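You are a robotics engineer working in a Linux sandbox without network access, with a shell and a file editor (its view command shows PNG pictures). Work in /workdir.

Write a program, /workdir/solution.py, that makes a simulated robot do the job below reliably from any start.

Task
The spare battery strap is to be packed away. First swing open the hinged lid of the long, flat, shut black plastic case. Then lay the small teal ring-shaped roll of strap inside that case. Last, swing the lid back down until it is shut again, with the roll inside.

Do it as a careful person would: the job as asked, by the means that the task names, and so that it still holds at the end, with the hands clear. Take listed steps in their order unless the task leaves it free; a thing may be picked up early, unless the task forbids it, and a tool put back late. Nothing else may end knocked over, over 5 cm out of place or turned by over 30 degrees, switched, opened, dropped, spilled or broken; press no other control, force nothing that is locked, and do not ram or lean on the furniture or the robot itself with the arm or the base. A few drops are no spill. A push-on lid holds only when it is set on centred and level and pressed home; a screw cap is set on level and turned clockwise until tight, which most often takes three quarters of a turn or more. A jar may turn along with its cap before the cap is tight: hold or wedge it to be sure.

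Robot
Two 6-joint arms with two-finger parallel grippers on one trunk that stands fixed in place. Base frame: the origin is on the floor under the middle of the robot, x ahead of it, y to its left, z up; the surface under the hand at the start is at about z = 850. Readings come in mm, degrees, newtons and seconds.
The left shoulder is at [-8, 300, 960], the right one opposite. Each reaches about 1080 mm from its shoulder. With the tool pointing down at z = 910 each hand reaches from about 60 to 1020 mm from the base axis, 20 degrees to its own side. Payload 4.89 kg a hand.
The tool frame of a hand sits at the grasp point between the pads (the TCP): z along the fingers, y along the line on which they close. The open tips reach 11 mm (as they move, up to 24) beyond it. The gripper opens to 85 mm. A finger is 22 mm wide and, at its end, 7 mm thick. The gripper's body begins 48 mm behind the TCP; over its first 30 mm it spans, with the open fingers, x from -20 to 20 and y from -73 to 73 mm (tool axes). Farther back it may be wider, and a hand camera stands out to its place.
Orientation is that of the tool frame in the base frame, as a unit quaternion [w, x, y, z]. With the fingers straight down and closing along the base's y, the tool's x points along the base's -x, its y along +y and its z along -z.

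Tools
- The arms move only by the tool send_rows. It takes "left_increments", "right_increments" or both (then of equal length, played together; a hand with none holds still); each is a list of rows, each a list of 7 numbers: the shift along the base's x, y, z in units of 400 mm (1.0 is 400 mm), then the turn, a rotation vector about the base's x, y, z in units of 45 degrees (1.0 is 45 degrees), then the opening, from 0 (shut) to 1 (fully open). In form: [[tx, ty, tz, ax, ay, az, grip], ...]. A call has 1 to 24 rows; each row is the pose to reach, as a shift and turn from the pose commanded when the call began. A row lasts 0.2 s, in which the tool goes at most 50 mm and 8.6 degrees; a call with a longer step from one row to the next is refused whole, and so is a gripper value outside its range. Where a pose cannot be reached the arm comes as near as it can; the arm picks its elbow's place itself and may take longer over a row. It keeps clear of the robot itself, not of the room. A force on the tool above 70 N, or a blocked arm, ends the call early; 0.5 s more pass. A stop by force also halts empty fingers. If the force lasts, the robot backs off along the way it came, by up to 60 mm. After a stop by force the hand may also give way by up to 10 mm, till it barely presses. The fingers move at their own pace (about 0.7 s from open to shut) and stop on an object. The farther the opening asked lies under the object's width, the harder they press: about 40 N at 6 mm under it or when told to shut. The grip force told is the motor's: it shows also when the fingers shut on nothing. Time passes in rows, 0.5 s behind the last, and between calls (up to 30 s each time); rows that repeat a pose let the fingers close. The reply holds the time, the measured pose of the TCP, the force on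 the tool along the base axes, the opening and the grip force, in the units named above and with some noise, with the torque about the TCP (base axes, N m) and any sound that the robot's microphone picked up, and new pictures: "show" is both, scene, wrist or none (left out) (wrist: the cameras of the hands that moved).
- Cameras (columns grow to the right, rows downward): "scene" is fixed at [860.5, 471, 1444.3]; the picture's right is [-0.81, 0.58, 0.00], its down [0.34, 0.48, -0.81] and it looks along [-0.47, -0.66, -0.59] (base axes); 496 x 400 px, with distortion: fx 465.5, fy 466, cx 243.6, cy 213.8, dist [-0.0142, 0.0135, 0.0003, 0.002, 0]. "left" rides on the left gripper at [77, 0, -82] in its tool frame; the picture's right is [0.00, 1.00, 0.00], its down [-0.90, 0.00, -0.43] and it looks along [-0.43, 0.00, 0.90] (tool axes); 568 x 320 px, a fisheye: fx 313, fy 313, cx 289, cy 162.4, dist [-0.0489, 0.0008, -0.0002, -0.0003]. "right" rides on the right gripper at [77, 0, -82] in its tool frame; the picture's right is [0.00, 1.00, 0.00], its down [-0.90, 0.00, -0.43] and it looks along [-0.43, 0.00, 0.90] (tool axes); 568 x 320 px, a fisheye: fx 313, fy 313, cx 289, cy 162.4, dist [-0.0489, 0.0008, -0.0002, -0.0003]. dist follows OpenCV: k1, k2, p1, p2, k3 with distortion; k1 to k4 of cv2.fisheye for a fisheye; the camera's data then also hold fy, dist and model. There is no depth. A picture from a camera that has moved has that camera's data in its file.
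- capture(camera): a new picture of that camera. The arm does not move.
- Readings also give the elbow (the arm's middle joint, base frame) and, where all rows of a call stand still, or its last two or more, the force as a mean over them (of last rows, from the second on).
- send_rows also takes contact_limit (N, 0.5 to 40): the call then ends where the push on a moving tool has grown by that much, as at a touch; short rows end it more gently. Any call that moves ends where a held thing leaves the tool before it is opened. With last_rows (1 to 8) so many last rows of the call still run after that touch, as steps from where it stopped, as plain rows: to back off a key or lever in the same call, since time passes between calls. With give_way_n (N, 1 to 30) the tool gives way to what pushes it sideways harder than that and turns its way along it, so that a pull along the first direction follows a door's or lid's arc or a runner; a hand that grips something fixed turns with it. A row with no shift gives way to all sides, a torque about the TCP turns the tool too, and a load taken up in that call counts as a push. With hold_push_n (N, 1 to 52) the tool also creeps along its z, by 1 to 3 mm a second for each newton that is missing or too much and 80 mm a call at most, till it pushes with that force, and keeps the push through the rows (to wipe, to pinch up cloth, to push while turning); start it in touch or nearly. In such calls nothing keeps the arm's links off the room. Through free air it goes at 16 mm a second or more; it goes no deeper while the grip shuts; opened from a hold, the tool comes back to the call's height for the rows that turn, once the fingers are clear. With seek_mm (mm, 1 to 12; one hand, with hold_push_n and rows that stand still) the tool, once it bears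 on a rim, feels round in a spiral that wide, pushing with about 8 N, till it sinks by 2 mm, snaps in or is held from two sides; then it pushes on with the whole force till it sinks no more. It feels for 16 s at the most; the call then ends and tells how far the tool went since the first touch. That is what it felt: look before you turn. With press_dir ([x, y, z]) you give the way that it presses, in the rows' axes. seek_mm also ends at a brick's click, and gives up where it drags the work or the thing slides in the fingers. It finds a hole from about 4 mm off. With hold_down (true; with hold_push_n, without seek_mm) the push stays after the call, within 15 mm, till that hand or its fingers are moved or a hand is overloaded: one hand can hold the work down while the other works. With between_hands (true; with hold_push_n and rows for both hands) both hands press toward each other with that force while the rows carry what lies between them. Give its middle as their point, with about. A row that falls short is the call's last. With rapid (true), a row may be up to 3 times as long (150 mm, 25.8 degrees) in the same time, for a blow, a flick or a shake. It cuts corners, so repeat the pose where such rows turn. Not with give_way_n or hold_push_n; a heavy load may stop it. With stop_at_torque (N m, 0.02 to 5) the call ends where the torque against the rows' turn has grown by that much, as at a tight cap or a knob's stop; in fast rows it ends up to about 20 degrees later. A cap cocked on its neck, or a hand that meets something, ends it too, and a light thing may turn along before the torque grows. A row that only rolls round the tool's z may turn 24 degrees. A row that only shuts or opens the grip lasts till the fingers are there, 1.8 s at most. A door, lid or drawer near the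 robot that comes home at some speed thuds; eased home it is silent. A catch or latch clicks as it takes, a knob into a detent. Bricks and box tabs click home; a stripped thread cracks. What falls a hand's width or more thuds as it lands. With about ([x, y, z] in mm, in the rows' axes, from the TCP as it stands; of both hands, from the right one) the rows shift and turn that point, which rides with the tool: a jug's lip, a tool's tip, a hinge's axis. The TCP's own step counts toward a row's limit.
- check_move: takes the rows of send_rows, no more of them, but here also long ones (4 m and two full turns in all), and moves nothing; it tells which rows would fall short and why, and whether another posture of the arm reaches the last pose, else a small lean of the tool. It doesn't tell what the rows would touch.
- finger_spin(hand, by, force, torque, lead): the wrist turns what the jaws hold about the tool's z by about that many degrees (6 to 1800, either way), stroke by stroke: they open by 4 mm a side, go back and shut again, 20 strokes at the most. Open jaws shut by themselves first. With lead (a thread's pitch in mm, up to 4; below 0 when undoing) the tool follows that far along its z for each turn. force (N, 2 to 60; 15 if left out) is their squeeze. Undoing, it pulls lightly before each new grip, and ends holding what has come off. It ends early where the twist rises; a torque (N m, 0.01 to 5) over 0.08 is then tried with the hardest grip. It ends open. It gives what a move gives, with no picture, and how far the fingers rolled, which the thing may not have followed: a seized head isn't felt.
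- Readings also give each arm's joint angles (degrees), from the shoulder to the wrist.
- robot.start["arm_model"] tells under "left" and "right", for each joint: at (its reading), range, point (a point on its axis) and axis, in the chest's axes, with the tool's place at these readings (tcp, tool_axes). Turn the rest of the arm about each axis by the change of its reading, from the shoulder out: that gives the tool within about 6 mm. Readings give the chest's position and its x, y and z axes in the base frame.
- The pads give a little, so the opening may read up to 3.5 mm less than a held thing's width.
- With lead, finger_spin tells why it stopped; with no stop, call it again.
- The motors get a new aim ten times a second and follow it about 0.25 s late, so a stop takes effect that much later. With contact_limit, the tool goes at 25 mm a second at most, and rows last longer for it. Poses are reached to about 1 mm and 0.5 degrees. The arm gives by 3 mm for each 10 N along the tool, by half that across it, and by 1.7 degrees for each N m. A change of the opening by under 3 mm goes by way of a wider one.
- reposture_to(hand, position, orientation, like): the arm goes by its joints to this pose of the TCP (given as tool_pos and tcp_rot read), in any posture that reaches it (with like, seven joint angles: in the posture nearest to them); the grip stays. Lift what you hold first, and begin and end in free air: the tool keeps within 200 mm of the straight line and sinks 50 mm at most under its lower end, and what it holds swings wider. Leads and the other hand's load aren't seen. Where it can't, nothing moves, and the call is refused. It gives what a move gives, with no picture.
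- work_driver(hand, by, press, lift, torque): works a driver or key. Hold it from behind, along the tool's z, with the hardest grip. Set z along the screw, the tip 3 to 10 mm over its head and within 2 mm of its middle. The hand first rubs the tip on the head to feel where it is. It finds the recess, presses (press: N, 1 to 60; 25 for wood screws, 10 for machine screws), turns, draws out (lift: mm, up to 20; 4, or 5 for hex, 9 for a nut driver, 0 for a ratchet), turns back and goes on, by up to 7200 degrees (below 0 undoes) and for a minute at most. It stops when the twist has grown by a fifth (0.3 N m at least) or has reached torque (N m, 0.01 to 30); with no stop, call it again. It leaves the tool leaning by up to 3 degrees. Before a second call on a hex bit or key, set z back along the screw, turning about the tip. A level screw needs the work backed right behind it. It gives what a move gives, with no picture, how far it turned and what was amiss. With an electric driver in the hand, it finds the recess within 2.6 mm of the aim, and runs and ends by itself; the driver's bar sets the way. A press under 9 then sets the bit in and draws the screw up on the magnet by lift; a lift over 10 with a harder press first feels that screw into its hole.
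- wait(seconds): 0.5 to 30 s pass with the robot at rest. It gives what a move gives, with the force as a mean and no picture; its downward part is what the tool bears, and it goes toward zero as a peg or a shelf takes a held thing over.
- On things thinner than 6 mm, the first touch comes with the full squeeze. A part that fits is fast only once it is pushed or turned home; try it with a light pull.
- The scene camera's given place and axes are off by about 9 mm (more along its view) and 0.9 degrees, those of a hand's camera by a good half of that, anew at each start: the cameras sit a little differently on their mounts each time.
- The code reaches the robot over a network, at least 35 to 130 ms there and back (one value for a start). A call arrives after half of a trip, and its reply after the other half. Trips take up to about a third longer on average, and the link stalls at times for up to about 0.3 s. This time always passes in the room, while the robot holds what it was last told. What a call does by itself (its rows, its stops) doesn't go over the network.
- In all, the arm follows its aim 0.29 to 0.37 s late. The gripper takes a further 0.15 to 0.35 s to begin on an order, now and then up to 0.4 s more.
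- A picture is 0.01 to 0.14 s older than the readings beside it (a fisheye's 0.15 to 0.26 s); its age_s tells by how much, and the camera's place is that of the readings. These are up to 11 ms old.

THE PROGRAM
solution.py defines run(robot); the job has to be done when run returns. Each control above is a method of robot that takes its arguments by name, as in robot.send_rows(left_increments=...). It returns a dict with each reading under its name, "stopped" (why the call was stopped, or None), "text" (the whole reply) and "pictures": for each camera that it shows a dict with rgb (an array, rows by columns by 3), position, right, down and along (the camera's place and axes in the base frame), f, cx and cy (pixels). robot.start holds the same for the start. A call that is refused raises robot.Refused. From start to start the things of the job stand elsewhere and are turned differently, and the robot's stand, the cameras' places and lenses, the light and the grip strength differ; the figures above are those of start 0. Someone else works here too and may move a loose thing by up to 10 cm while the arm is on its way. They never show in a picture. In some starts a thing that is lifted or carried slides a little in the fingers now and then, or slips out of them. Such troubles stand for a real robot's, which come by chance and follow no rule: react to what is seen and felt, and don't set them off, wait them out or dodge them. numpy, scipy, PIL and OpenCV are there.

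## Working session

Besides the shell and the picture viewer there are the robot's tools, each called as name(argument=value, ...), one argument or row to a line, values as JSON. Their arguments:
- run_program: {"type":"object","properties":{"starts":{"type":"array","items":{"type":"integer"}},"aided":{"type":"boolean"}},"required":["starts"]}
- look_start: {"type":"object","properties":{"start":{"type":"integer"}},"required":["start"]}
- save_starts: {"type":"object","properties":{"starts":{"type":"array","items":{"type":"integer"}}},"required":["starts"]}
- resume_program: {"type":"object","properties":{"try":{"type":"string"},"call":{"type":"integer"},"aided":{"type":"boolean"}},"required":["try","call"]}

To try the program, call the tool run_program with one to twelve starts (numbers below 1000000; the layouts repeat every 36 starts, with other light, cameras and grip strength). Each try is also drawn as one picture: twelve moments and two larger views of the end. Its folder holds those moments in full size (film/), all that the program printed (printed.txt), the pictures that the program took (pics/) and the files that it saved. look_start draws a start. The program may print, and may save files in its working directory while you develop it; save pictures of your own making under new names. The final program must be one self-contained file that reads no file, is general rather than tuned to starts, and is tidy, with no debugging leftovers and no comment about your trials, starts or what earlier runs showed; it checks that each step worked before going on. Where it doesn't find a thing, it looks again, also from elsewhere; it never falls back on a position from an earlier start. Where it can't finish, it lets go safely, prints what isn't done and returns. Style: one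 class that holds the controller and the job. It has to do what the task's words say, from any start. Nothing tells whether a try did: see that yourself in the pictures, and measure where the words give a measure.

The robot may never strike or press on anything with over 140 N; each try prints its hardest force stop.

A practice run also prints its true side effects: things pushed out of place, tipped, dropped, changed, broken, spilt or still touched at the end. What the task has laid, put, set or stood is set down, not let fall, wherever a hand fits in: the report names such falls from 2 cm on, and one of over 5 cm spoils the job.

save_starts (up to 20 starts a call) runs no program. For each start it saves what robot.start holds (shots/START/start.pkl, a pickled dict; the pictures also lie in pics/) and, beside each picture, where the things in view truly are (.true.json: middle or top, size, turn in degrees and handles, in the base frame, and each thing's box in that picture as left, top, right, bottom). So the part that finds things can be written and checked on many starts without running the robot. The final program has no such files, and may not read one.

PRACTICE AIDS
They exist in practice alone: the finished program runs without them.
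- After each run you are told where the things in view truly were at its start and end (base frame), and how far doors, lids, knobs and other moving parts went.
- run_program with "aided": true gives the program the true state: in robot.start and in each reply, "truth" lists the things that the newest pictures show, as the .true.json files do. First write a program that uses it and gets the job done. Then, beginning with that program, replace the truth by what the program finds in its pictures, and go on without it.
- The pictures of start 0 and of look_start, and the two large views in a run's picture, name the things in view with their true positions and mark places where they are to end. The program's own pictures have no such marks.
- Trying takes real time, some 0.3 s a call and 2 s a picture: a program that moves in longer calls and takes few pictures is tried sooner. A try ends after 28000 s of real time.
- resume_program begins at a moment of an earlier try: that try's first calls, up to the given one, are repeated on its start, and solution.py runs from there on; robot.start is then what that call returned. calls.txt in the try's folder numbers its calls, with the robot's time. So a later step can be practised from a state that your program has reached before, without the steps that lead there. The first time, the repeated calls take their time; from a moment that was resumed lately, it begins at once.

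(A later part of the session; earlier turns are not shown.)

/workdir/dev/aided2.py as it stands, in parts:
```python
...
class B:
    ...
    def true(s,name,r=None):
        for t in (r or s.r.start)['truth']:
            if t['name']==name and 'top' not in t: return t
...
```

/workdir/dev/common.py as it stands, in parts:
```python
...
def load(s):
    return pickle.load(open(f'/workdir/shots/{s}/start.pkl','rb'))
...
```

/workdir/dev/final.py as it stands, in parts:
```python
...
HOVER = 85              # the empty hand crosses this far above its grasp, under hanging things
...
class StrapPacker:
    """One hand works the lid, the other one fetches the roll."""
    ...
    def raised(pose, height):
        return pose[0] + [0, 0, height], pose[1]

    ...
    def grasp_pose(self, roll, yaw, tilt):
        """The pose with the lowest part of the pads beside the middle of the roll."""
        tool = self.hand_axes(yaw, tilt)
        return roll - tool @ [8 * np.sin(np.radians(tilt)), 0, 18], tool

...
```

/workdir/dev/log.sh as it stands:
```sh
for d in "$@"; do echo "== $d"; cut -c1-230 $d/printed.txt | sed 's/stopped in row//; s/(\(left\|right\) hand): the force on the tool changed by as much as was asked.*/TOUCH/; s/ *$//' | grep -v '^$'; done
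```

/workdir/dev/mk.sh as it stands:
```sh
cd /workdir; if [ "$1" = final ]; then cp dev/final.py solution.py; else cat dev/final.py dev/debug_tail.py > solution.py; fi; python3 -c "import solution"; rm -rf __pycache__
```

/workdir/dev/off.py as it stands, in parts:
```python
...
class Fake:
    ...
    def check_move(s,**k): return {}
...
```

```bash
cd /workdir; for s in 67 69; do echo "=== $s"; bash dev/log.sh runs/019_start$s | cut -c1-200 | sed -n '/push_lid_open/,$p'; done; grep -c "left the tool" runs/019_*/printed.txt; grep -c check_move runs/019_*/calls.txt
```

```text
=== 67
>> push_lid_open t 31.5
   grip right 0 -> 0.0 32.2N
   track_case True [ 571.9 -224.3  848.3    0.2   89.2] q=0.93 other 89 0.93
   move right [ 441.3 -396.5 1192.4] err 1.8 F [ 0.4 -0.5  0.1] w 85.4
   spot_roll (array([732.3, 103.4, 871.3]), 1288)
   choose_grasp (-15, 10) clutter 0.0 gap 134
   move left [400.6 198.6 959.4] err 1.9 F [-0.6  0.9  0.2] w 85.5
   route 1 gap 131
   fit_ring [747.3 101.4 855.3] 0.90
   choose_grasp (-15, 10) clutter 0.0 gap 139
>> pick_roll t 66.0
   route 1 gap 136
   move left [745.8 101.6 870.9] err 6.7 F [-0.1 -0.2  0.3] w 58.5   12 TOUCH
   touch_down -0.3 at [745.8 101.6 870.9]
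   fit_ring [668.3 168.4 855.3] 0.00
   grip left 58 -> 58.5 0.1N
   move left [745.7 102.9 959.8] err 2.0 F [-0.3 -0.2 -0.2] w 58.5
   grip left 85 -> 85.1 0.1N
   spot_roll None
   route 1 gap 134
   move left [399.9 200.2 956.7] err 3.1 F [0.1 0.1 0.5] w 85.1
   move left [ 401.5  198.1 1116.7] err 4.1 F [-0.1 -0.4 -0.3] w 85.1
   spot_roll (array([661.1,  95.1, 871.3]), 1096)
   choose_grasp (-15, 10) clutter 0.0 gap 107
   move left [398.8 199.5 956. ] err 2.6 F [-0.5  0.2  0.3] w 85.1
   route 1 gap 107
   move left [659.7  94.7 956.6] err 1.9 F [ 0.3 -0.1 -0.1] w 85.1
   fit_ring [674.1  93.1 855.3] 0.88
   choose_grasp (-15, 10) clutter 0.0 gap 106
>> pick_roll t 96.9
   route 1 gap 106
   move left [673.1  92.3 957.6] err 1.6 F [ 0.2 -0.1  0.6] w 58.6
   move left [672.9  92.4 876.3] err 1.6 F [-0.1 -1.  -0.1] w 58.6
   move left [672.4  92.6 870.9] err 6.7 F [-0.3  0.8  0.6] w 58.6   10 TOUCH
   touch_down -0.3 at [672.4  92.6 870.9]
   fit_ring [675.1  93.1 855.3] 0.86
   grip left 0 -> 38.6 40.7N
>> lay_roll t 114.1
   track_case True [ 571.2 -224.9  848.2    0.3   89.6] q=0.91 other 90 0.91
   route 3 gap 16
   move left [ 555.9 -174.6  879.4] err 7.7 F [-0.5 -0.6  0.9] w 38.6   13 TOUCH
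   touch_down 0.5 at [ 555.9 -174.6  879.4]
   grip left 58 -> 58.5 0.1N
   grip left 58 -> 58.5 0.1N
   move left [ 553.2 -176.5  958.4] err 2.6 F [ 0.5 -0.2 -0.2] w 58.5
   grip left 85 -> 85.1 0.1N
   spot_roll (array([ 553.7, -173.7,  871.2]), 816)
   choose_grasp (-0, 10) clutter 16.5 gap 25
   route 1 gap 49
   fit_ring [ 557.7 -174.7  858.9] 0.86
   route 1 gap 48
   move left [402.3 200.4 957.1] err 2.6 F [ 0.6  0.2 -0.3] w 85.1
   move left [ 402.   202.4 1118.5] err 3.5 F [-0.8  0.6  0.5] w 85.1
   move right [ 509.8 -226.3 1107.6] err 2.2 F [0.5 1.  0.5] w 85.4
   track_case True [ 572.4 -224.   848.2    0.2   89.4] q=0.93 other 89 0.93
   spot_roll (array([ 552.8, -176.1,  871.2]), 884)
>> push_lid_shut t 143.8
   grip right 0 -> 0.2 30.6N
   move right [ 665.8 -223.  1002.5] err 1.6 F [ 0.5  0.9 -0.7] w 0.2
   move right [ 548.  -222.9  948.1] err 2.3 F [ 0.3 -0.3  0.1] w 0.2
   move right [ 538.4 -223.7  922.6] err 1.6 F [0.9 0.7 0.3] w 0.2
   move right [ 537.8 -223.2  914.7] err 10.3 F [ 1.3 -0.4  0.1] w 0.2   10 TOUCH
   move right [ 509.5 -223.2 1111.4] err 2.6 F [0.  0.1 0.1] w 85.2
   track_case True [ 571.5 -224.1  849.1    0.1   -0.1] q=0.94 other -0 0.94
   spot_roll None
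Done: the roll lies in the case and the lid is shut.
=== 69
>> push_lid_open t 32.2
   grip right 0 -> 0.0 31.4N
   track_case True [ 673.7 -175.5  847.5    0.2   89.9] q=0.97 other 90 0.97
   spot_roll (array([877.9, 107.6, 870.5]), 1576)
   choose_grasp (-15, 10) clutter 0.0 gap 126
   route 1 gap 91
   fit_ring [907.9 103.6 854.5] 0.94
   choose_grasp (-15, 10) clutter 0.0 gap 147
>> pick_roll t 70.0
   route 1 gap 127
   move left [906.4 104.4 870.9] err 7.4 F [-0.2  0.3  0.4] w 58.4   11 TOUCH
   touch_down 0.4 at [906.4 104.4 870.9]
   fit_ring [909.9 102.6 854.5] 0.89
   grip left 0 -> 38.8 41.3N
>> lay_roll t 88.3
   track_case True [ 673.9 -175.   847.4    0.1   90.1] q=0.91 other 90 0.91
   route 3 gap 16
   move left [ 656.7 -125.2  920.8] err 0.5 F [-0.2  0.   0.3] w 0.0   7 (left hand): the held thing left the tool; the commanded pose is now the measured one
   grip left 58 -> 58.3 0.1N
   grip left 85 -> 85.4 0.1N
   spot_roll (array([654.2, -79.2, 870.4]), 912)
   choose_grasp (45, 10) clutter 11.2 gap 9
   route 1 gap 17
   fit_ring [658.2 -77.2 858.8] 0.86
   route 1 gap 18
   track_case True [ 673.7 -175.4  847.7    0.2   89.8] q=0.97 other 90 0.97
   spot_roll (array([653.4, -80.6, 870.7]), 1048)
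>> push_lid_shut t 115.5
   grip right 0 -> 0.0 33.1N
   move right [ 640.1 -175.1  914.9] err 10.9 F [0.5 0.4 1.1] w 0.0   8 TOUCH
   move right [ 639.2 -174.   964.3] err 1.5 F [0.4 0.3 0.2] w 0.0
   track_case True [ 673.1 -175.5  848.6    0.2    0.8] q=0.85 other 1 0.85
   spot_roll None
Done: the roll lies in the case and the lid is shut.
runs/019_start57/printed.txt:0
runs/019_start58/printed.txt:1
runs/019_start59/printed.txt:0
runs/019_start60/printed.txt:1
runs/019_start61/printed.txt:0
runs/019_start63/printed.txt:0
runs/019_start64/printed.txt:0
runs/019_start65/printed.txt:0
runs/019_start66/printed.txt:0
runs/019_start67/printed.txt:0
runs/019_start68/printed.txt:0
runs/019_start69/printed.txt:1
runs/019_start57/calls.txt:3
runs/019_start58/calls.txt:56
runs/019_start59/calls.txt:3
runs/019_start60/calls.txt:7
runs/019_start61/calls.txt:3
runs/019_start63/calls.txt:3
runs/019_start64/calls.txt:3
runs/019_start65/calls.txt:3
runs/019_start66/calls.txt:3
runs/019_start67/calls.txt:5
runs/019_start68/calls.txt:12
runs/019_start69/calls.txt:3
```

```bash
cd /workdir; python3 - <<'E'
import json,glob,numpy as np
P=[]
for s in range(36):
    got=None
    for f in glob.glob(f'shots/{s}/**/*.true.json',recursive=True):
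        d=json.load(open(f))
        L=d if isinstance(d,list) else d.get('things',d)
        for t in L:
            if 'hook and loop roll' in str(t.get('name','')): got=t['middle']
    if got: P.append([s]+list(got))
P=np.array(P)
r=np.hypot(P[:,1]+8,P[:,2]-300)
for i in np.argsort(-r)[:10]: print(P[i],round(r[i]))
E
cat dev/final.py > solution.py; cat >> solution.py <<'E'


def run(robot):
    p = StrapPacker(robot)
    for ang in (-20, -8):
        for tilt in (10, 20, 30, 40):
            best = None
            for r in range(980, 1130, 10):
                roll = np.array([-8 + r * np.cos(np.radians(ang)), 300 + r * np.sin(np.radians(ang)), 855])
                pose = p.grasp_pose(roll, -15, tilt)
                rows = p.rows("left", [p.raised(pose, HOVER), p.raised(pose, -8)])
                if robot.check_move(**rows).get("left hand would fall short"):
                    break
                best = r
            print(ang, tilt, best)
E
```

```text
Traceback (most recent call last):
  File "<stdin>", line 9, in <module>
KeyError: 'middle'
```

run_program(
  starts=[22],
  aided=true,
)

```text
start 22: the program ran to its end; ended at 2 s after 57 calls; force stops 0; side effects: none; picture: runs/020_start22/film.png
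truly, at the start (base frame, mm): battery case lid middle [568.0, -225.0, 888.0], turned to -0.0 degrees (shut 0.0, open 92.0); hook and loop roll middle [922.0, 56.0, 856.0], turned 95.0 degrees; battery case top [569.0, -225.0, 854.0], turned -90.0 degrees; hex driver middle [589.0, 167.0, 859.0], turned 1.0 degrees; pliers handle middle [389.0, 192.0, 858.0], turned to 0.0 degrees (shut 0.0, open 32.0); nylon spacer middle [623.0, 114.0, 852.0], turned -86.0 degrees; body clip middle [431.0, 304.0, 914.0], turned -65.0 degrees; right body post middle [435.0, 305.0, 909.0], turned to -0.0 degrees (shut -90.0, open 90.0); pliers middle [396.0, 223.0, 857.0], turned -153.0 degrees; left body post middle [526.0, 309.0, 909.0], turned to -0.0 degrees (shut -90.0, open 90.0); body clip middle [524.0, 313.0, 914.0], turned -144.0 degrees; front wheel middle [378.0, 353.0, 896.0], turned -86.0 degrees; battery case middle [569.0, -225.0, 867.0], turned -90.0 degrees; steering trim knob middle [707.0, -632.0, 1043.0], turned to -0.0 degrees (shut -90.0, open 90.0); left steering knuckle middle [575.0, 365.0, 896.0], turned to 0.0 degrees (shut -14.0, open 14.0); front wheel middle [581.0, 365.0, 896.0], turned 94.0 degrees
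truly, at the end (base frame, mm): battery case lid middle [568.0, -225.0, 888.0], turned to -0.0 degrees (shut 0.0, open 92.0); hook and loop roll middle [922.0, 56.0, 856.0], turned 95.0 degrees; battery case top [569.0, -225.0, 854.0], turned -90.0 degrees; hex driver middle [589.0, 167.0, 859.0], turned 1.0 degrees; pliers handle middle [389.0, 192.0, 858.0], turned to 0.0 degrees (shut 0.0, open 32.0); nylon spacer middle [623.0, 114.0, 852.0], turned -86.0 degrees; body clip middle [431.0, 304.0, 914.0], turned -65.0 degrees; right body post middle [435.0, 305.0, 909.0], turned to -0.0 degrees (shut -90.0, open 90.0); pliers middle [396.0, 223.0, 857.0], turned -153.0 degrees; left body post middle [526.0, 309.0, 909.0], turned to -0.0 degrees (shut -90.0, open 90.0); body clip middle [524.0, 313.0, 914.0], turned -144.0 degrees; front wheel middle [378.0, 353.0, 896.0], turned -86.0 degrees; battery case middle [569.0, -225.0, 867.0], turned -90.0 degrees; steering trim knob middle [707.0, -632.0, 1043.0], turned to -0.0 degrees (shut -90.0, open 90.0); left steering knuckle middle [575.0, 365.0, 896.0], turned to 0.0 degrees (shut -14.0, open 14.0); front wheel middle [581.0, 365.0, 896.0], turned 94.0 degrees
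truly, parts that move: battery case lid turns from 0 (shut) to 92 (open) degrees: -0 at the start, -0 to -0 on the way, -0 at the end; pliers handle turns from 0 (shut) to 32 (open) degrees: 0 at the start, 0 to 0 on the way, 0 at the end; right body post turns from -90 (shut) to 90 (open) degrees: -0 at the start, -0 to -0 on the way, -0 at the end; left body post turns from -90 (shut) to 90 (open) degrees: -0 at the start, -0 to -0 on the way, -0 at the end; steering trim knob turns from -90 (shut) to 90 (open) degrees: -0 at the start, -0 to -0 on the way, -0 at the end; left steering knuckle turns from -14 (shut) to 14 (open) degrees: 0 at the start, 0 to 0 on the way, 0 at the end
-20 10 None
-20 20 1000
-20 30 1030
-20 40 1070
-8 10 980
-8 20 1030
-8 30 1070
-8 40 1100
```

View /workdir/runs/019_start58/film.png

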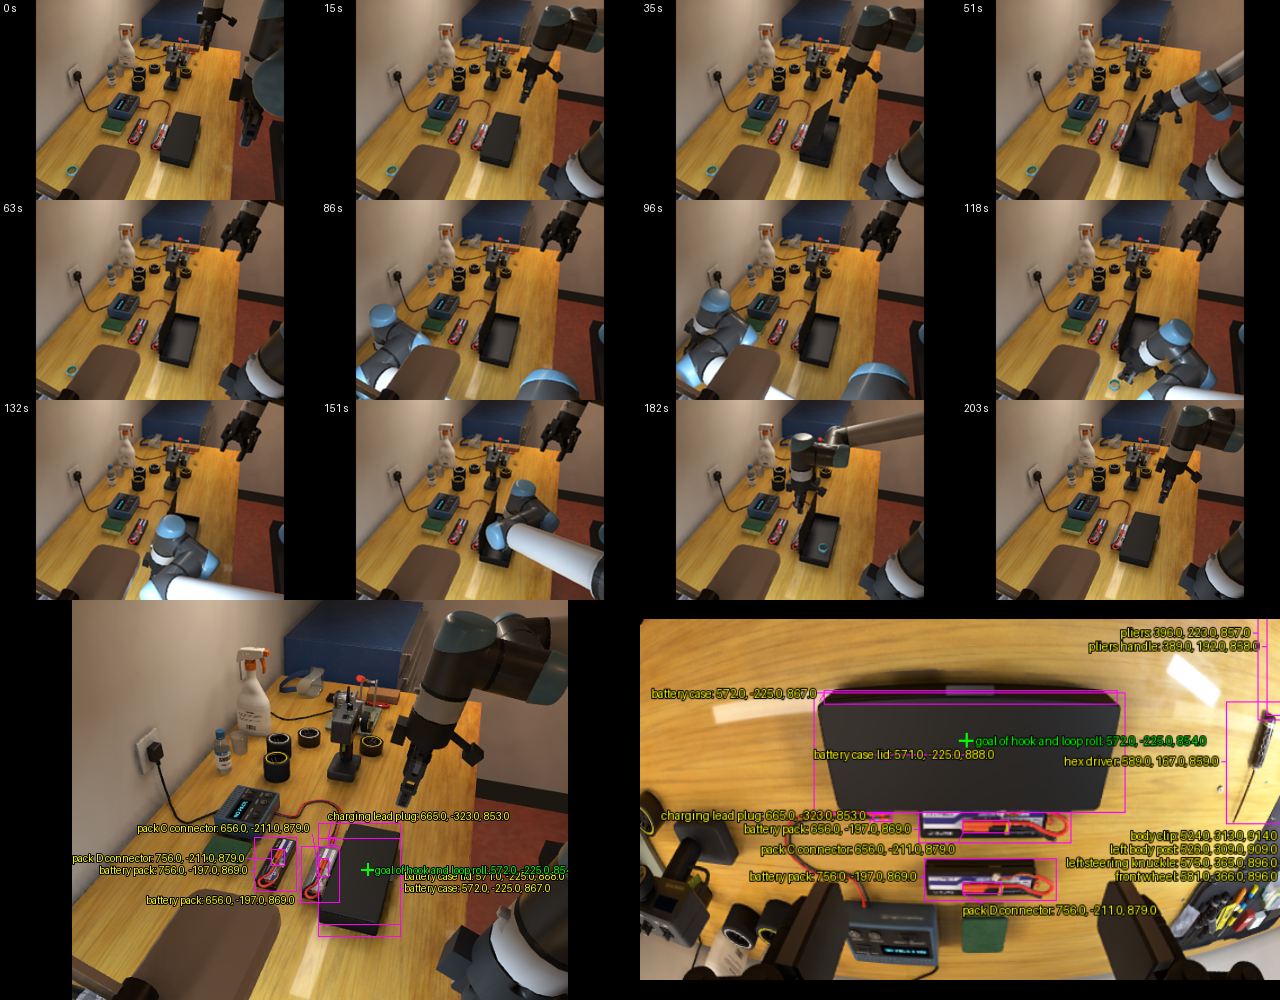

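```bash
cd /workdir; bash dev/mk.sh final; cmp solution.py dev/final.py && echo clean; grep -n "open(\|truth\|pickle\|imwrite\|print(" solution.py; ls runs | sed 's/.*start//' | sort -n | uniq | tr '\n' ' '
```

```text
clean
74:            print("Done: the roll lies in the case and the lid is shut.")
77:            print(f"Not done: {left} ({trouble}).")
82:                    print(f"The {hand} hand could not withdraw ({further}).")
110:                self.push_lid_open()
155:    def push_lid_open(self):
2 5 6 7 8 10 19 21 22 23 24 25 26 27 28 29 30 31 33 34 36 37 38 39 40 41 42 43 44 45 46 47 48 49 50 51 52 53 54 55 56 57 58 59 60 61 62 63 64 65 66 67 68 69 
```

run_program(
  starts=[70,71,3600,7201,10802,14403,18004,21605,25206,28807,32408,36009],
)

```text
start 70: the program ran to its end; ended at 143 s after 67 calls; force stops 0; side effects: none; picture: runs/021_start70/film.png
truly, at the start (base frame, mm): battery case lid middle [668.0, -175.0, 888.0], turned to -0.0 degrees (shut 0.0, open 92.0); hook and loop roll middle [650.0, 156.0, 856.0], turned 140.0 degrees; battery case top [669.0, -175.0, 854.0], turned -90.0 degrees; battery case middle [669.0, -175.0, 867.0], turned -90.0 degrees; pliers handle middle [489.0, 242.0, 858.0], turned to 0.0 degrees (shut 0.0, open 32.0); pliers middle [496.0, 273.0, 857.0], turned -153.0 degrees; pack C connector middle [756.0, -161.0, 879.0], turned to -0.0 degrees (shut 0.0, open 40.0); transmitter power switch middle [807.0, -533.0, 1042.0], slid to 0.0 (shut 0.0, open 8.0); charging lead plug middle [765.0, -273.0, 853.0], turned 0.0 degrees; body clip middle [531.0, 354.0, 914.0], turned -65.0 degrees
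truly, at the end (base frame, mm): battery case lid middle [671.0, -175.0, 888.0], turned to -0.0 degrees (shut 0.0, open 92.0); hook and loop roll middle [650.0, -125.0, 860.0], turned 155.0 degrees; battery case top [671.0, -175.0, 854.0], turned -90.0 degrees; battery case middle [671.0, -175.0, 867.0], turned -90.0 degrees; pack C connector middle [756.0, -161.0, 879.0], turned to -0.0 degrees (shut 0.0, open 40.0); pliers handle middle [489.0, 242.0, 858.0], turned to 0.0 degrees (shut 0.0, open 32.0); pliers middle [496.0, 273.0, 857.0], turned -153.0 degrees; battery pack middle [756.0, -147.0, 869.0], turned -90.0 degrees; charging lead plug middle [765.0, -273.0, 853.0], turned 0.0 degrees; pack D connector middle [856.0, -161.0, 879.0], turned to -0.0 degrees (shut 0.0, open 40.0); body clip middle [624.0, 363.0, 914.0], turned -144.0 degrees; left body post middle [626.0, 359.0, 909.0], turned to -0.0 degrees (shut -90.0, open 90.0); battery pack middle [856.0, -147.0, 869.0], turned -90.0 degrees; hex driver middle [689.0, 217.0, 859.0], turned 1.0 degrees; black charging lead middle [826.0, -359.0, 854.0]; red charging lead middle [823.0, -365.0, 853.0]
truly, parts that move: battery case lid turns from 0 (shut) to 92 (open) degrees: -0 at the start, -0 to 89.7 on the way, -0 at the end; pliers handle turns from 0 (shut) to 32 (open) degrees: 0 at the start, 0 to 0 on the way, 0 at the end; pack C connector turns from 0 (shut) to 40 (open) degrees: -0 at the start, -0 to -0 on the way, -0 at the end; transmitter power switch slides from 0 (shut) to 8 (open) mm: 0 at the start, 0 to 0 on the way, 0 at the end; right body post turns from -90 (shut) to 90 (open) degrees: -0 at the start, -0 to -0 on the way, -0 at the end; left body post turns from -90 (shut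) to 90 (open) degrees: -0 at the start, -0 to -0 on the way, -0 at the end; pack A connector turns from 0 (shut) to 40 (open) degrees: -0 at the start, -0 to -0 on the way, -0 at the end; left steering knuckle turns from -14 (shut) to 14 (open) degrees: 0 at the start, 0 to 0 on the way, 0 at the end
Done: the roll lies in the case and the lid is shut.

start 71: the program ran to its end; ended at 138 s after 66 calls; force stops 0; side effects: none; picture: runs/021_start71/film.png
truly, at the start (base frame, mm): battery case lid middle [618.0, -225.0, 888.0], turned to -0.0 degrees (shut 0.0, open 92.0); hook and loop roll middle [598.0, 13.0, 856.0], turned 97.0 degrees; battery case top [619.0, -225.0, 854.0], turned -90.0 degrees; transmitter power switch middle [757.0, -583.0, 1042.0], slid to 0.0 (shut 0.0, open 8.0); steering wheel middle [715.0, -644.0, 1002.0], turned to 0.0 degrees (shut 0.0, open 35.0); throttle trigger middle [760.0, -591.0, 951.0], turned to -0.0 degrees (shut 0.0, open 24.0); pliers handle middle [439.0, 192.0, 858.0], turned to 0.0 degrees (shut 0.0, open 32.0); radio transmitter middle [760.0, -618.0, 966.0], turned -90.0 degrees; right body post middle [485.0, 305.0, 909.0], turned to -0.0 degrees (shut -90.0, open 90.0); pliers middle [446.0, 223.0, 857.0], turned -153.0 degrees; hex driver middle [639.0, 167.0, 859.0], turned 1.0 degrees; left body post middle [576.0, 309.0, 909.0], turned to -0.0 degrees (shut -90.0, open 90.0); front wheel middle [428.0, 353.0, 896.0], turned -86.0 degrees; nylon spacer middle [673.0, 114.0, 852.0], turned -86.0 degrees; red charging lead middle [773.0, -415.0, 853.0]; black charging lead middle [776.0, -409.0, 854.0]
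truly, at the end (base frame, mm): battery case lid middle [623.0, -223.0, 888.0], turned to -0.0 degrees (shut 0.0, open 92.0); hook and loop roll middle [605.0, -173.0, 860.0], turned 112.0 degrees; battery case top [624.0, -223.0, 854.0], turned -90.0 degrees; right body post middle [485.0, 305.0, 909.0], turned to -0.0 degrees (shut -90.0, open 90.0); battery case middle [624.0, -223.0, 867.0], turned -90.0 degrees; pliers middle [446.0, 223.0, 857.0], turned -153.0 degrees; pliers handle middle [439.0, 192.0, 858.0], turned to 0.0 degrees (shut 0.0, open 32.0); pack C connector middle [706.0, -211.0, 879.0], turned to -0.0 degrees (shut 0.0, open 40.0); front wheel middle [428.0, 353.0, 896.0], turned -86.0 degrees; battery pack middle [706.0, -197.0, 869.0], turned -90.0 degrees; body clip middle [574.0, 313.0, 914.0], turned -144.0 degrees; left body post middle [576.0, 309.0, 909.0], turned to -0.0 degrees (shut -90.0, open 90.0); charging lead plug middle [715.0, -323.0, 853.0], turned 0.0 degrees; hex driver middle [639.0, 167.0, 859.0], turned 1.0 degrees; right front battery strap middle [449.0, 440.0, 895.0], turned -90.0 degrees; pack D connector middle [806.0, -211.0, 879.0], turned to -0.0 degrees (shut 0.0, open 40.0)
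truly, parts that move: battery case lid turns from 0 (shut) to 92 (open) degrees: -0 at the start, -0 to 90.8 on the way, -0 at the end; transmitter power switch slides from 0 (shut) to 8 (open) mm: 0 at the start, 0 to 0 on the way, 0 at the end; steering wheel turns from 0 (shut) to 35 (open) degrees: 0 at the start, 0 to 0 on the way, 0 at the end; throttle trigger turns from 0 (shut) to 24 (open) degrees: -0 at the start, -0 to -0 on the way, -0 at the end; pliers handle turns from 0 (shut) to 32 (open) degrees: 0 at the start, 0 to 0 on the way, 0 at the end; right body post turns from -90 (shut) to 90 (open) degrees: -0 at the start, -0 to -0 on the way, -0 at the end; left body post turns from -90 (shut) to 90 (open) degrees: -0 at the start, -0 to -0 on the way, -0 at the end; pack C connector turns from 0 (shut) to 40 (open) degrees: -0 at the start, -0 to -0 on the way, -0 at the end
Done: the roll lies in the case and the lid is shut.

start 3600: the program ran to its end; ended at 150 s after 69 calls; force stops 0; side effects: none; picture: runs/021_start3600/film.png
truly, at the start (base frame, mm): battery case lid middle [619.0, -175.0, 888.0], turned to -0.0 degrees (shut 0.0, open 92.0); hook and loop roll middle [708.0, 82.0, 856.0], turned -74.0 degrees; battery case top [619.0, -175.0, 854.0], turned -90.0 degrees; transmitter power switch middle [757.0, -533.0, 1042.0], slid to 0.0 (shut 0.0, open 8.0); steering wheel middle [716.0, -594.0, 1002.0], turned to 0.0 degrees (shut 0.0, open 35.0); steering trim knob middle [757.0, -582.0, 1043.0], turned to -0.0 degrees (shut -90.0, open 90.0); throttle trigger middle [760.0, -541.0, 951.0], turned to -0.0 degrees (shut 0.0, open 24.0); radio transmitter middle [760.0, -568.0, 966.0], turned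 -90.0 degrees; pliers handle middle [439.0, 242.0, 858.0], turned to 0.0 degrees (shut 0.0, open 32.0); charging lead plug middle [715.0, -273.0, 853.0], turned 0.0 degrees; hex driver middle [639.0, 217.0, 859.0], turned 1.0 degrees; battery case middle [619.0, -175.0, 867.0], turned -90.0 degrees; red charging lead middle [773.0, -365.0, 853.0]; pliers middle [446.0, 273.0, 857.0], turned -153.0 degrees; black charging lead middle [776.0, -358.0, 854.0]; nylon spacer middle [673.0, 164.0, 852.0], turned -86.0 degrees
truly, at the end (base frame, mm): battery case lid middle [614.0, -176.0, 888.0], turned to -0.0 degrees (shut 0.0, open 92.0); hook and loop roll middle [607.0, -123.0, 860.0], turned -59.0 degrees; battery case top [615.0, -176.0, 854.0], turned -90.0 degrees; battery case middle [615.0, -176.0, 867.0], turned -90.0 degrees; pliers handle middle [439.0, 242.0, 858.0], turned to 0.0 degrees (shut 0.0, open 32.0); pliers middle [446.0, 273.0, 857.0], turned -153.0 degrees; pack C connector middle [706.0, -161.0, 879.0], turned to -0.0 degrees (shut 0.0, open 40.0); battery pack middle [706.0, -147.0, 869.0], turned -90.0 degrees; body clip middle [574.0, 363.0, 914.0], turned -144.0 degrees; charging lead plug middle [715.0, -273.0, 853.0], turned 0.0 degrees; left body post middle [576.0, 359.0, 909.0], turned to -0.0 degrees (shut -90.0, open 90.0); hex driver middle [639.0, 217.0, 859.0], turned 1.0 degrees; pack D connector middle [806.0, -161.0, 879.0], turned to -0.0 degrees (shut 0.0, open 40.0); battery pack middle [806.0, -147.0, 869.0], turned -90.0 degrees; nylon spacer middle [673.0, 164.0, 852.0], turned -86.0 degrees; black charging lead middle [776.0, -358.0, 854.0]
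truly, parts that move: battery case lid turns from 0 (shut) to 92 (open) degrees: -0 at the start, -0 to 92 on the way, -0 at the end; transmitter power switch slides from 0 (shut) to 8 (open) mm: 0 at the start, 0 to 0 on the way, 0 at the end; steering wheel turns from 0 (shut) to 35 (open) degrees: 0 at the start, 0 to 0 on the way, 0 at the end; steering trim knob turns from -90 (shut) to 90 (open) degrees: -0 at the start, -0 to -0 on the way, -0 at the end; throttle trigger turns from 0 (shut) to 24 (open) degrees: -0 at the start, -0 to -0 on the way, -0 at the end; pliers handle turns from 0 (shut) to 32 (open) degrees: 0 at the start, 0 to 0 on the way, 0 at the end; right body post turns from -90 (shut) to 90 (open) degrees: -0 at the start, -0 to -0 on the way, -0 at the end; left body post turns from -90 (shut) to 90 (open) degrees: -0 at the start, -0 to -0 on the way, -0 at the end
Done: the roll lies in the case and the lid is shut.

start 7201: the program ran to its end; ended at 135 s after 66 calls; force stops 0; side effects: none; picture: runs/021_start7201/film.png
truly, at the start (base frame, mm): battery case lid middle [669.0, -175.0, 888.0], turned to -0.0 degrees (shut 0.0, open 92.0); hook and loop roll middle [687.0, 47.0, 856.0], turned -139.0 degrees; battery case top [669.0, -175.0, 854.0], turned -90.0 degrees; pliers handle middle [489.0, 242.0, 858.0], turned to 0.0 degrees (shut 0.0, open 32.0); pliers middle [496.0, 273.0, 857.0], turned -153.0 degrees; right body post middle [535.0, 355.0, 909.0], turned to -0.0 degrees (shut -90.0, open 90.0); hex driver middle [689.0, 217.0, 859.0], turned 1.0 degrees; left body post middle [626.0, 359.0, 909.0], turned to -0.0 degrees (shut -90.0, open 90.0); front wheel middle [478.0, 403.0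, 896.0], turned -86.0 degrees
truly, at the end (base frame, mm): battery case lid middle [673.0, -176.0, 888.0], turned to -0.0 degrees (shut 0.0, open 92.0); hook and loop roll middle [661.0, -123.0, 860.0], turned -120.0 degrees; battery case top [673.0, -176.0, 854.0], turned -90.0 degrees; battery case middle [673.0, -176.0, 867.0], turned -90.0 degrees; pack C connector middle [756.0, -161.0, 879.0], turned to -0.0 degrees (shut 0.0, open 40.0); pliers handle middle [489.0, 242.0, 858.0], turned to 0.0 degrees (shut 0.0, open 32.0); pliers middle [496.0, 273.0, 857.0], turned -153.0 degrees; battery pack middle [756.0, -147.0, 869.0], turned -90.0 degrees; charging lead plug middle [765.0, -273.0, 853.0], turned 0.0 degrees; pack D connector middle [856.0, -161.0, 879.0], turned to -0.0 degrees (shut 0.0, open 40.0); body clip middle [624.0, 363.0, 914.0], turned -144.0 degrees; battery pack middle [856.0, -147.0, 869.0], turned -90.0 degrees; left body post middle [626.0, 359.0, 909.0], turned to -0.0 degrees (shut -90.0, open 90.0); hex driver middle [689.0, 217.0, 859.0], turned 1.0 degrees; black charging lead middle [826.0, -358.0, 854.0]; red charging lead middle [823.0, -365.0, 853.0]
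truly, parts that move: battery case lid turns from 0 (shut) to 92 (open) degrees: -0 at the start, -0 to 89.2 on the way, -0 at the end; pliers handle turns from 0 (shut) to 32 (open) degrees: 0 at the start, 0 to 0 on the way, 0 at the end; right body post turns from -90 (shut) to 90 (open) degrees: -0 at the start, -0 to -0 on the way, -0 at the end; left body post turns from -90 (shut) to 90 (open) degrees: -0 at the start, -0 to -0 on the way, -0 at the end; pack A connector turns from 0 (shut) to 40 (open) degrees: -0 at the start, -0 to -0 on the way, -0 at the end; left steering knuckle turns from -14 (shut) to 14 (open) degrees: 0 at the start, 0 to 0 on the way, 0 at the end; pack C connector turns from 0 (shut) to 40 (open) degrees: -0 at the start, -0 to -0 on the way, -0 at the end; pack D connector turns from 0 (shut) to 40 (open) degrees: -0 at the start, -0 to -0 on the way, -0 at the end
Done: the roll lies in the case and the lid is shut.

start 10802: the program ran to its end; ended at 146 s after 76 calls; force stops 0; side effects: none; picture: runs/021_start10802/film.png
truly, at the start (base frame, mm): battery case lid middle [668.0, -175.0, 888.0], turned to -0.0 degrees (shut 0.0, open 92.0); hook and loop roll middle [917.0, 2.0, 856.0], turned -126.0 degrees; battery case top [669.0, -175.0, 854.0], turned -90.0 degrees; body clip middle [531.0, 354.0, 914.0], turned -65.0 degrees; right body post middle [536.0, 355.0, 909.0], turned to -0.0 degrees (shut -90.0, open 90.0); pliers handle middle [489.0, 242.0, 858.0], turned to 0.0 degrees (shut 0.0, open 32.0); hex driver middle [689.0, 217.0, 859.0], turned 1.0 degrees; pliers middle [496.0, 273.0, 857.0], turned -153.0 degrees; left body post middle [626.0, 359.0, 909.0], turned to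 -0.0 degrees (shut -90.0, open 90.0); body clip middle [624.0, 363.0, 914.0], turned -144.0 degrees; battery case middle [669.0, -175.0, 867.0], turned -90.0 degrees; front wheel middle [478.0, 403.0, 896.0], turned -86.0 degrees; left steering knuckle middle [675.0, 415.0, 896.0], turned to 0.0 degrees (shut -14.0, open 14.0); front wheel middle [681.0, 415.0, 896.0], turned 94.0 degrees; pack C connector middle [756.0, -161.0, 879.0], turned to -0.0 degrees (shut 0.0, open 40.0); charging lead plug middle [765.0, -273.0, 853.0], turned 0.0 degrees
truly, at the end (base frame, mm): battery case lid middle [669.0, -175.0, 888.0], turned to -0.0 degrees (shut 0.0, open 92.0); hook and loop roll middle [667.0, -124.0, 860.0], turned -111.0 degrees; battery case top [670.0, -175.0, 854.0], turned -90.0 degrees; battery case middle [670.0, -175.0, 867.0], turned -90.0 degrees; pack C connector middle [756.0, -161.0, 879.0], turned to -0.0 degrees (shut 0.0, open 40.0); pliers handle middle [489.0, 242.0, 858.0], turned to 0.0 degrees (shut 0.0, open 32.0); pliers middle [496.0, 273.0, 857.0], turned -153.0 degrees; battery pack middle [756.0, -147.0, 869.0], turned -90.0 degrees; charging lead plug middle [765.0, -273.0, 853.0], turned 0.0 degrees; pack D connector middle [856.0, -161.0, 879.0], turned to -0.0 degrees (shut 0.0, open 40.0); body clip middle [624.0, 363.0, 914.0], turned -144.0 degrees; left body post middle [626.0, 359.0, 909.0], turned to -0.0 degrees (shut -90.0, open 90.0); battery pack middle [856.0, -147.0, 869.0], turned -90.0 degrees; hex driver middle [689.0, 217.0, 859.0], turned 1.0 degrees; black charging lead middle [826.0, -359.0, 854.0]; red charging lead middle [823.0, -365.0, 853.0]
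truly, parts that move: battery case lid turns from 0 (shut) to 92 (open) degrees: -0 at the start, -0 to 91 on the way, -0 at the end; right body post turns from -90 (shut) to 90 (open) degrees: -0 at the start, -0 to -0 on the way, -0 at the end; pliers handle turns from 0 (shut) to 32 (open) degrees: 0 at the start, 0 to 0 on the way, 0 at the end; left body post turns from -90 (shut) to 90 (open) degrees: -0 at the start, -0 to -0 on the way, -0 at the end; left steering knuckle turns from -14 (shut) to 14 (open) degrees: 0 at the start, 0 to 0 on the way, 0 at the end; pack C connector turns from 0 (shut) to 40 (open) degrees: -0 at the start, -0 to -0 on the way, -0 at the end; pack A connector turns from 0 (shut) to 40 (open) degrees: -0 at the start, -0 to -0 on the way, -0 at the end; pack D connector turns from 0 (shut) to 40 (open) degrees: -0 at the start, -0 to -0 on the way, -0 at the end
Done: the roll lies in the case and the lid is shut.

start 14403: the program ran to its end; ended at 195 s after 103 calls; force stops 0; side effects: none; picture: runs/021_start14403/film.png
truly, at the start (base frame, mm): battery case lid middle [569.0, -175.0, 888.0], turned to -0.0 degrees (shut 0.0, open 92.0); hook and loop roll middle [894.0, 52.0, 856.0], turned 60.0 degrees; battery case top [569.0, -175.0, 854.0], turned -90.0 degrees; transmitter power switch middle [707.0, -533.0, 1042.0], slid to 0.0 (shut 0.0, open 8.0); steering wheel middle [666.0, -594.0, 1002.0], turned to 0.0 degrees (shut 0.0, open 35.0); battery case middle [569.0, -175.0, 867.0], turned -90.0 degrees; steering trim knob middle [707.0, -582.0, 1043.0], turned to -0.0 degrees (shut -90.0, open 90.0); pliers handle middle [389.0, 242.0, 858.0], turned to 0.0 degrees (shut 0.0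, open 32.0); charging lead plug middle [665.0, -273.0, 853.0], turned 0.0 degrees; pliers middle [396.0, 273.0, 857.0], turned -153.0 degrees; throttle trigger middle [710.0, -541.0, 951.0], turned to -0.0 degrees (shut 0.0, open 24.0); pack C connector middle [656.0, -161.0, 879.0], turned to -0.0 degrees (shut 0.0, open 40.0); body clip middle [431.0, 354.0, 914.0], turned -65.0 degrees; hex driver middle [589.0, 217.0, 859.0], turned 1.0 degrees; right body post middle [435.0, 355.0, 909.0], turned to -0.0 degrees (shut -90.0, open 90.0); radio transmitter middle [710.0, -568.0, 966.0], turned -90.0 degrees
truly, at the end (base frame, mm): 
truly, parts that move: battery case lid turns from 0 (shut) to 92 (open) degrees: -0 at the start, -0 to 91 on the way, -0 at the end; transmitter power switch slides from 0 (shut) to 8 (open) mm: 0 at the start, 0 to 0 on the way, 0 at the end; steering wheel turns from 0 (shut) to 35 (open) degrees: 0 at the start, 0 to 0 on the way, 0 at the end; steering trim knob turns from -90 (shut) to 90 (open) degrees: -0 at the start, -0 to -0 on the way, -0 at the end; pliers handle turns from 0 (shut) to 32 (open) degrees: 0 at the start, 0 to 0 on the way, 0 at the end; throttle trigger turns from 0 (shut) to 24 (open) degrees: -0 at the start, -0 to -0 on the way, -0 at the end; pack C connector turns from 0 (shut) to 40 (open) degrees: -0 at the start, -0 to -0 on the way, -0 at the end; right body post turns from -90 (shut) to 90 (open) degrees: -0 at the start, -0 to -0 on the way, -0 at the end
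Done: the roll lies in the case and the lid is shut.

start 18004: the program ran to its end; ended at 142 s after 68 calls; force stops 0; side effects: none; picture: runs/021_start18004/film.png
truly, at the start (base frame, mm): battery case lid middle [569.0, -225.0, 888.0], turned to -0.0 degrees (shut 0.0, open 92.0); hook and loop roll middle [809.0, -10.0, 856.0], turned 26.0 degrees; battery case top [569.0, -225.0, 854.0], turned -90.0 degrees; transmitter power switch middle [707.0, -583.0, 1042.0], slid to 0.0 (shut 0.0, open 8.0); pliers handle middle [389.0, 192.0, 858.0], turned to 0.0 degrees (shut 0.0, open 32.0); pliers middle [396.0, 223.0, 857.0], turned -153.0 degrees; body clip middle [431.0, 304.0, 914.0], turned -65.0 degrees; right body post middle [435.0, 305.0, 909.0], turned to -0.0 degrees (shut -90.0, open 90.0); battery case middle [569.0, -225.0, 867.0], turned -90.0 degrees; hex driver middle [589.0, 167.0, 859.0], turned 1.0 degrees; steering trim knob middle [707.0, -632.0, 1043.0], turned to -0.0 degrees (shut -90.0, open 90.0); pack C connector middle [656.0, -211.0, 879.0], turned to -0.0 degrees (shut 0.0, open 40.0); steering wheel middle [666.0, -644.0, 1002.0], turned to 0.0 degrees (shut 0.0, open 35.0); charging lead plug middle [665.0, -323.0, 853.0], turned 0.0 degrees; left body post middle [526.0, 309.0, 909.0], turned to -0.0 degrees (shut -90.0, open 90.0); battery pack middle [656.0, -197.0, 869.0], turned -90.0 degrees
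truly, at the end (base frame, mm): battery case lid middle [569.0, -225.0, 888.0], turned to -0.0 degrees (shut 0.0, open 92.0); hook and loop roll middle [551.0, -177.0, 860.0], turned 40.0 degrees; battery case top [569.0, -225.0, 854.0], turned -90.0 degrees; body clip middle [431.0, 304.0, 914.0], turned -65.0 degrees; right body post middle [435.0, 305.0, 909.0], turned to -0.0 degrees (shut -90.0, open 90.0); battery case middle [569.0, -225.0, 867.0], turned -90.0 degrees; pliers handle middle [389.0, 192.0, 858.0], turned to 0.0 degrees (shut 0.0, open 32.0); pliers middle [396.0, 223.0, 857.0], turned -153.0 degrees; body clip middle [524.0, 313.0, 914.0], turned -144.0 degrees; left body post middle [526.0, 309.0, 909.0], turned to -0.0 degrees (shut -90.0, open 90.0); front wheel middle [378.0, 353.0, 896.0], turned -86.0 degrees; pack C connector middle [656.0, -211.0, 879.0], turned to -0.0 degrees (shut 0.0, open 40.0); battery pack middle [656.0, -197.0, 869.0], turned -90.0 degrees; hex driver middle [589.0, 167.0, 859.0], turned 1.0 degrees; charging lead plug middle [665.0, -323.0, 853.0], turned 0.0 degrees; left steering knuckle middle [575.0, 365.0, 896.0], turned to 0.0 degrees (shut -14.0, open 14.0)
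truly, parts that move: battery case lid turns from 0 (shut) to 92 (open) degrees: -0 at the start, -0 to 89.3 on the way, -0 at the end; transmitter power switch slides from 0 (shut) to 8 (open) mm: 0 at the start, 0 to 0 on the way, 0 at the end; pliers handle turns from 0 (shut) to 32 (open) degrees: 0 at the start, 0 to 0 on the way, 0 at the end; right body post turns from -90 (shut) to 90 (open) degrees: -0 at the start, -0 to -0 on the way, -0 at the end; steering trim knob turns from -90 (shut) to 90 (open) degrees: -0 at the start, -0 to -0 on the way, -0 at the end; pack C connector turns from 0 (shut) to 40 (open) degrees: -0 at the start, -0 to -0 on the way, -0 at the end; steering wheel turns from 0 (shut) to 35 (open) degrees: 0 at the start, 0 to 0 on the way, 0 at the end; left body post turns from -90 (shut) to 90 (open) degrees: -0 at the start, -0 to -0 on the way, -0 at the end
Done: the roll lies in the case and the lid is shut.

start 21605: the program ran to its end; ended at 176 s after 87 calls; force stops 0; side effects: none; picture: runs/021_start21605/film.png
truly, at the start (base frame, mm): battery case lid middle [619.0, -175.0, 888.0], turned to -0.0 degrees (shut 0.0, open 92.0); hook and loop roll middle [879.0, 108.0, 856.0], turned -176.0 degrees; battery case top [619.0, -175.0, 854.0], turned -90.0 degrees; battery case middle [619.0, -175.0, 867.0], turned -90.0 degrees; transmitter power switch middle [757.0, -533.0, 1042.0], slid to 0.0 (shut 0.0, open 8.0); charging lead plug middle [715.0, -273.0, 853.0], turned 0.0 degrees; steering wheel middle [716.0, -594.0, 1002.0], turned to 0.0 degrees (shut 0.0, open 35.0); pack C connector middle [706.0, -161.0, 879.0], turned to -0.0 degrees (shut 0.0, open 40.0); pliers handle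 middle [439.0, 242.0, 858.0], turned to 0.0 degrees (shut 0.0, open 32.0); steering trim knob middle [757.0, -582.0, 1043.0], turned to -0.0 degrees (shut -90.0, open 90.0); battery pack middle [706.0, -147.0, 869.0], turned -90.0 degrees; pliers middle [446.0, 273.0, 857.0], turned -153.0 degrees; throttle trigger middle [760.0, -541.0, 951.0], turned to -0.0 degrees (shut 0.0, open 24.0); body clip middle [481.0, 354.0, 914.0], turned -65.0 degrees; red charging lead middle [773.0, -365.0, 853.0]; radio transmitter middle [760.0, -568.0, 966.0], turned -90.0 degrees
truly, at the end (base frame, mm): battery case lid middle [618.0, -176.0, 888.0], turned to -0.0 degrees (shut 0.0, open 92.0); hook and loop roll middle [597.0, -128.0, 860.0], turned 168.0 degrees; battery case top [619.0, -176.0, 854.0], turned -90.0 degrees; battery case middle [619.0, -176.0, 867.0], turned -90.0 degrees; pliers handle middle [439.0, 242.0, 858.0], turned to 0.0 degrees (shut 0.0, open 32.0); pliers middle [446.0, 273.0, 857.0], turned -153.0 degrees; pack C connector middle [706.0, -161.0, 879.0], turned to -0.0 degrees (shut 0.0, open 40.0); battery pack middle [706.0, -147.0, 869.0], turned -90.0 degrees; charging lead plug middle [715.0, -273.0, 853.0], turned 0.0 degrees; body clip middle [574.0, 363.0, 914.0], turned -144.0 degrees; left body post middle [576.0, 359.0, 909.0], turned to -0.0 degrees (shut -90.0, open 90.0); hex driver middle [639.0, 217.0, 859.0], turned 1.0 degrees; pack D connector middle [806.0, -161.0, 879.0], turned to -0.0 degrees (shut 0.0, open 40.0); battery pack middle [806.0, -147.0, 869.0], turned -90.0 degrees; black charging lead middle [776.0, -358.0, 854.0]; left steering knuckle middle [625.0, 415.0, 896.0], turned to 0.0 degrees (shut -14.0,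 open 14.0)
truly, parts that move: battery case lid turns from 0 (shut) to 92 (open) degrees: -0 at the start, -0 to 89.8 on the way, -0 at the end; transmitter power switch slides from 0 (shut) to 8 (open) mm: 0 at the start, 0 to 0 on the way, 0 at the end; steering wheel turns from 0 (shut) to 35 (open) degrees: 0 at the start, 0 to 0 on the way, 0 at the end; pack C connector turns from 0 (shut) to 40 (open) degrees: -0 at the start, -0 to -0 on the way, -0 at the end; pliers handle turns from 0 (shut) to 32 (open) degrees: 0 at the start, 0 to 0 on the way, 0 at the end; steering trim knob turns from -90 (shut) to 90 (open) degrees: -0 at the start, -0 to -0 on the way, -0 at the end; throttle trigger turns from 0 (shut) to 24 (open) degrees: -0 at the start, -0 to -0 on the way, -0 at the end; right body post turns from -90 (shut) to 90 (open) degrees: -0 at the start, -0 to -0 on the way, -0 at the end
Done: the roll lies in the case and the lid is shut.

start 25206: the program ran to its end; ended at 146 s after 70 calls; force stops 0; side effects: none; picture: runs/021_start25206/film.png
truly, at the start (base frame, mm): battery case lid middle [569.0, -225.0, 888.0], turned to -0.0 degrees (shut 0.0, open 92.0); hook and loop roll middle [627.0, -49.0, 856.0], turned 67.0 degrees; battery case top [569.0, -225.0, 854.0], turned -90.0 degrees; hex driver middle [589.0, 167.0, 859.0], turned 1.0 degrees; battery case middle [569.0, -225.0, 867.0], turned -90.0 degrees; charging lead plug middle [665.0, -323.0, 853.0], turned 0.0 degrees; nylon spacer middle [623.0, 114.0, 852.0], turned -86.0 degrees; pliers handle middle [389.0, 192.0, 858.0], turned to 0.0 degrees (shut 0.0, open 32.0); pack C connector middle [656.0, -211.0, 879.0], turned to -0.0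 degrees (shut 0.0, open 40.0); steering wheel middle [666.0, -644.0, 1002.0], turned to 0.0 degrees (shut 0.0, open 35.0); pliers middle [396.0, 223.0, 857.0], turned -153.0 degrees; body clip middle [431.0, 304.0, 914.0], turned -65.0 degrees; battery pack middle [656.0, -197.0, 869.0], turned -90.0 degrees; right body post middle [435.0, 305.0, 909.0], turned to -0.0 degrees (shut -90.0, open 90.0); throttle trigger middle [710.0, -591.0, 951.0], turned to -0.0 degrees (shut 0.0, open 24.0); left body post middle [526.0, 309.0, 909.0], turned to -0.0 degrees (shut -90.0, open 90.0)
truly, at the end (base frame, mm): battery case lid middle [569.0, -225.0, 888.0], turned to -0.0 degrees (shut 0.0, open 92.0); hook and loop roll middle [590.0, -239.0, 860.0], turned 127.0 degrees; battery case top [569.0, -225.0, 854.0], turned -90.0 degrees; battery case middle [569.0, -225.0, 867.0], turned -90.0 degrees; pliers handle middle [389.0, 192.0, 858.0], turned to 0.0 degrees (shut 0.0, open 32.0); pliers middle [396.0, 223.0, 857.0], turned -153.0 degrees; body clip middle [524.0, 313.0, 914.0], turned -144.0 degrees; left body post middle [526.0, 309.0, 909.0], turned to -0.0 degrees (shut -90.0, open 90.0); front wheel middle [378.0, 353.0, 896.0], turned -86.0 degrees; pack C connector middle [656.0, -211.0, 879.0], turned to -0.0 degrees (shut 0.0, open 40.0); battery pack middle [656.0, -197.0, 869.0], turned -90.0 degrees; hex driver middle [589.0, 167.0, 859.0], turned 1.0 degrees; charging lead plug middle [665.0, -323.0, 853.0], turned 0.0 degrees; right front battery strap middle [399.0, 440.0, 895.0], turned -90.0 degrees; left steering knuckle middle [575.0, 365.0, 896.0], turned to 0.0 degrees (shut -14.0, open 14.0); front wheel middle [581.0, 366.0, 896.0],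 turned 94.0 degrees
truly, parts that move: battery case lid turns from 0 (shut) to 92 (open) degrees: -0 at the start, -0 to 90.3 on the way, -0 at the end; pliers handle turns from 0 (shut) to 32 (open) degrees: 0 at the start, 0 to 0 on the way, 0 at the end; pack C connector turns from 0 (shut) to 40 (open) degrees: -0 at the start, -0 to -0 on the way, -0 at the end; steering wheel turns from 0 (shut) to 35 (open) degrees: 0 at the start, 0 to 0 on the way, 0 at the end; right body post turns from -90 (shut) to 90 (open) degrees: -0 at the start, -0 to -0 on the way, -0 at the end; throttle trigger turns from 0 (shut) to 24 (open) degrees: -0 at the start, -0 to -0 on the way, -0 at the end; left body post turns from -90 (shut) to 90 (open) degrees: -0 at the start, -0 to -0 on the way, -0 at the end; right front axle turns from 0 (shut) to 360 (open) degrees: -0 at the start, -0 to -0 on the way, -0 at the end
Done: the roll lies in the case and the lid is shut.

start 28807: the program ran to its end; ended at 151 s after 83 calls; force stops 0; side effects: none; picture: runs/021_start28807/film.png
truly, at the start (base frame, mm): battery case lid middle [669.0, -175.0, 888.0], turned to -0.0 degrees (shut 0.0, open 92.0); hook and loop roll middle [993.0, 153.0, 856.0], turned -43.0 degrees; battery case top [669.0, -175.0, 854.0], turned -90.0 degrees; pliers handle middle [489.0, 242.0, 858.0], turned to 0.0 degrees (shut 0.0, open 32.0); pliers middle [496.0, 273.0, 857.0], turned -153.0 degrees; battery case middle [669.0, -175.0, 867.0], turned -90.0 degrees; body clip middle [531.0, 354.0, 914.0], turned -65.0 degrees; right body post middle [535.0, 355.0, 909.0], turned to -0.0 degrees (shut -90.0, open 90.0); hex driver middle [689.0, 217.0, 859.0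], turned 1.0 degrees; left body post middle [626.0, 359.0, 909.0], turned to -0.0 degrees (shut -90.0, open 90.0); pack C connector middle [756.0, -161.0, 879.0], turned to -0.0 degrees (shut 0.0, open 40.0); charging lead plug middle [765.0, -273.0, 853.0], turned 0.0 degrees; front wheel middle [478.0, 403.0, 896.0], turned -86.0 degrees; battery pack middle [756.0, -147.0, 869.0], turned -90.0 degrees; transmitter power switch middle [807.0, -533.0, 1042.0], slid to 0.0 (shut 0.0, open 8.0); steering wheel middle [766.0, -594.0, 1002.0], turned to 0.0 degrees (shut 0.0, open 35.0)
truly, at the end (base frame, mm): battery case lid middle [672.0, -174.0, 888.0], turned to -0.0 degrees (shut 0.0, open 92.0); hook and loop roll middle [662.0, -215.0, 860.0], turned -29.0 degrees; battery case top [672.0, -174.0, 854.0], turned -90.0 degrees; battery case middle [672.0, -174.0, 867.0], turned -90.0 degrees; pack C connector middle [756.0, -161.0, 879.0], turned to -0.0 degrees (shut 0.0, open 40.0); pliers handle middle [489.0, 242.0, 858.0], turned to 0.0 degrees (shut 0.0, open 32.0); pliers middle [496.0, 273.0, 857.0], turned -153.0 degrees; battery pack middle [756.0, -147.0, 869.0], turned -90.0 degrees; right body post middle [535.0, 355.0, 909.0], turned to -0.0 degrees (shut -90.0, open 90.0); front wheel middle [478.0, 403.0, 896.0], turned -86.0 degrees; charging lead plug middle [765.0, -273.0, 853.0], turned 0.0 degrees; pack D connector middle [856.0, -161.0, 879.0], turned to -0.0 degrees (shut 0.0, open 40.0); battery pack middle [856.0, -147.0, 869.0], turned -90.0 degrees; body clip middle [624.0, 363.0, 914.0], turned -144.0 degrees; left body post middle [626.0, 359.0, 909.0], turned to -0.0 degrees (shut -90.0, open 90.0); hex driver middle [689.0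, 217.0, 859.0], turned 1.0 degrees
truly, parts that move: battery case lid turns from 0 (shut) to 92 (open) degrees: -0 at the start, -0 to 91.5 on the way, -0 at the end; pliers handle turns from 0 (shut) to 32 (open) degrees: 0 at the start, 0 to 0 on the way, 0 at the end; right body post turns from -90 (shut) to 90 (open) degrees: -0 at the start, -0 to -0 on the way, -0 at the end; left body post turns from -90 (shut) to 90 (open) degrees: -0 at the start, -0 to -0 on the way, -0 at the end; pack C connector turns from 0 (shut) to 40 (open) degrees: -0 at the start, -0 to -0 on the way, -0 at the end; transmitter power switch slides from 0 (shut) to 8 (open) mm: 0 at the start, 0 to 0 on the way, 0 at the end; steering wheel turns from 0 (shut) to 35 (open) degrees: 0 at the start, 0 to 0 on the way, 0 at the end; pack A connector turns from 0 (shut) to 40 (open) degrees: -0 at the start, -0 to -0 on the way, -0 at the end
Done: the roll lies in the case and the lid is shut.

start 32408: the program ran to its end; ended at 134 s after 65 calls; force stops 0; side effects: none; picture: runs/021_start32408/film.png
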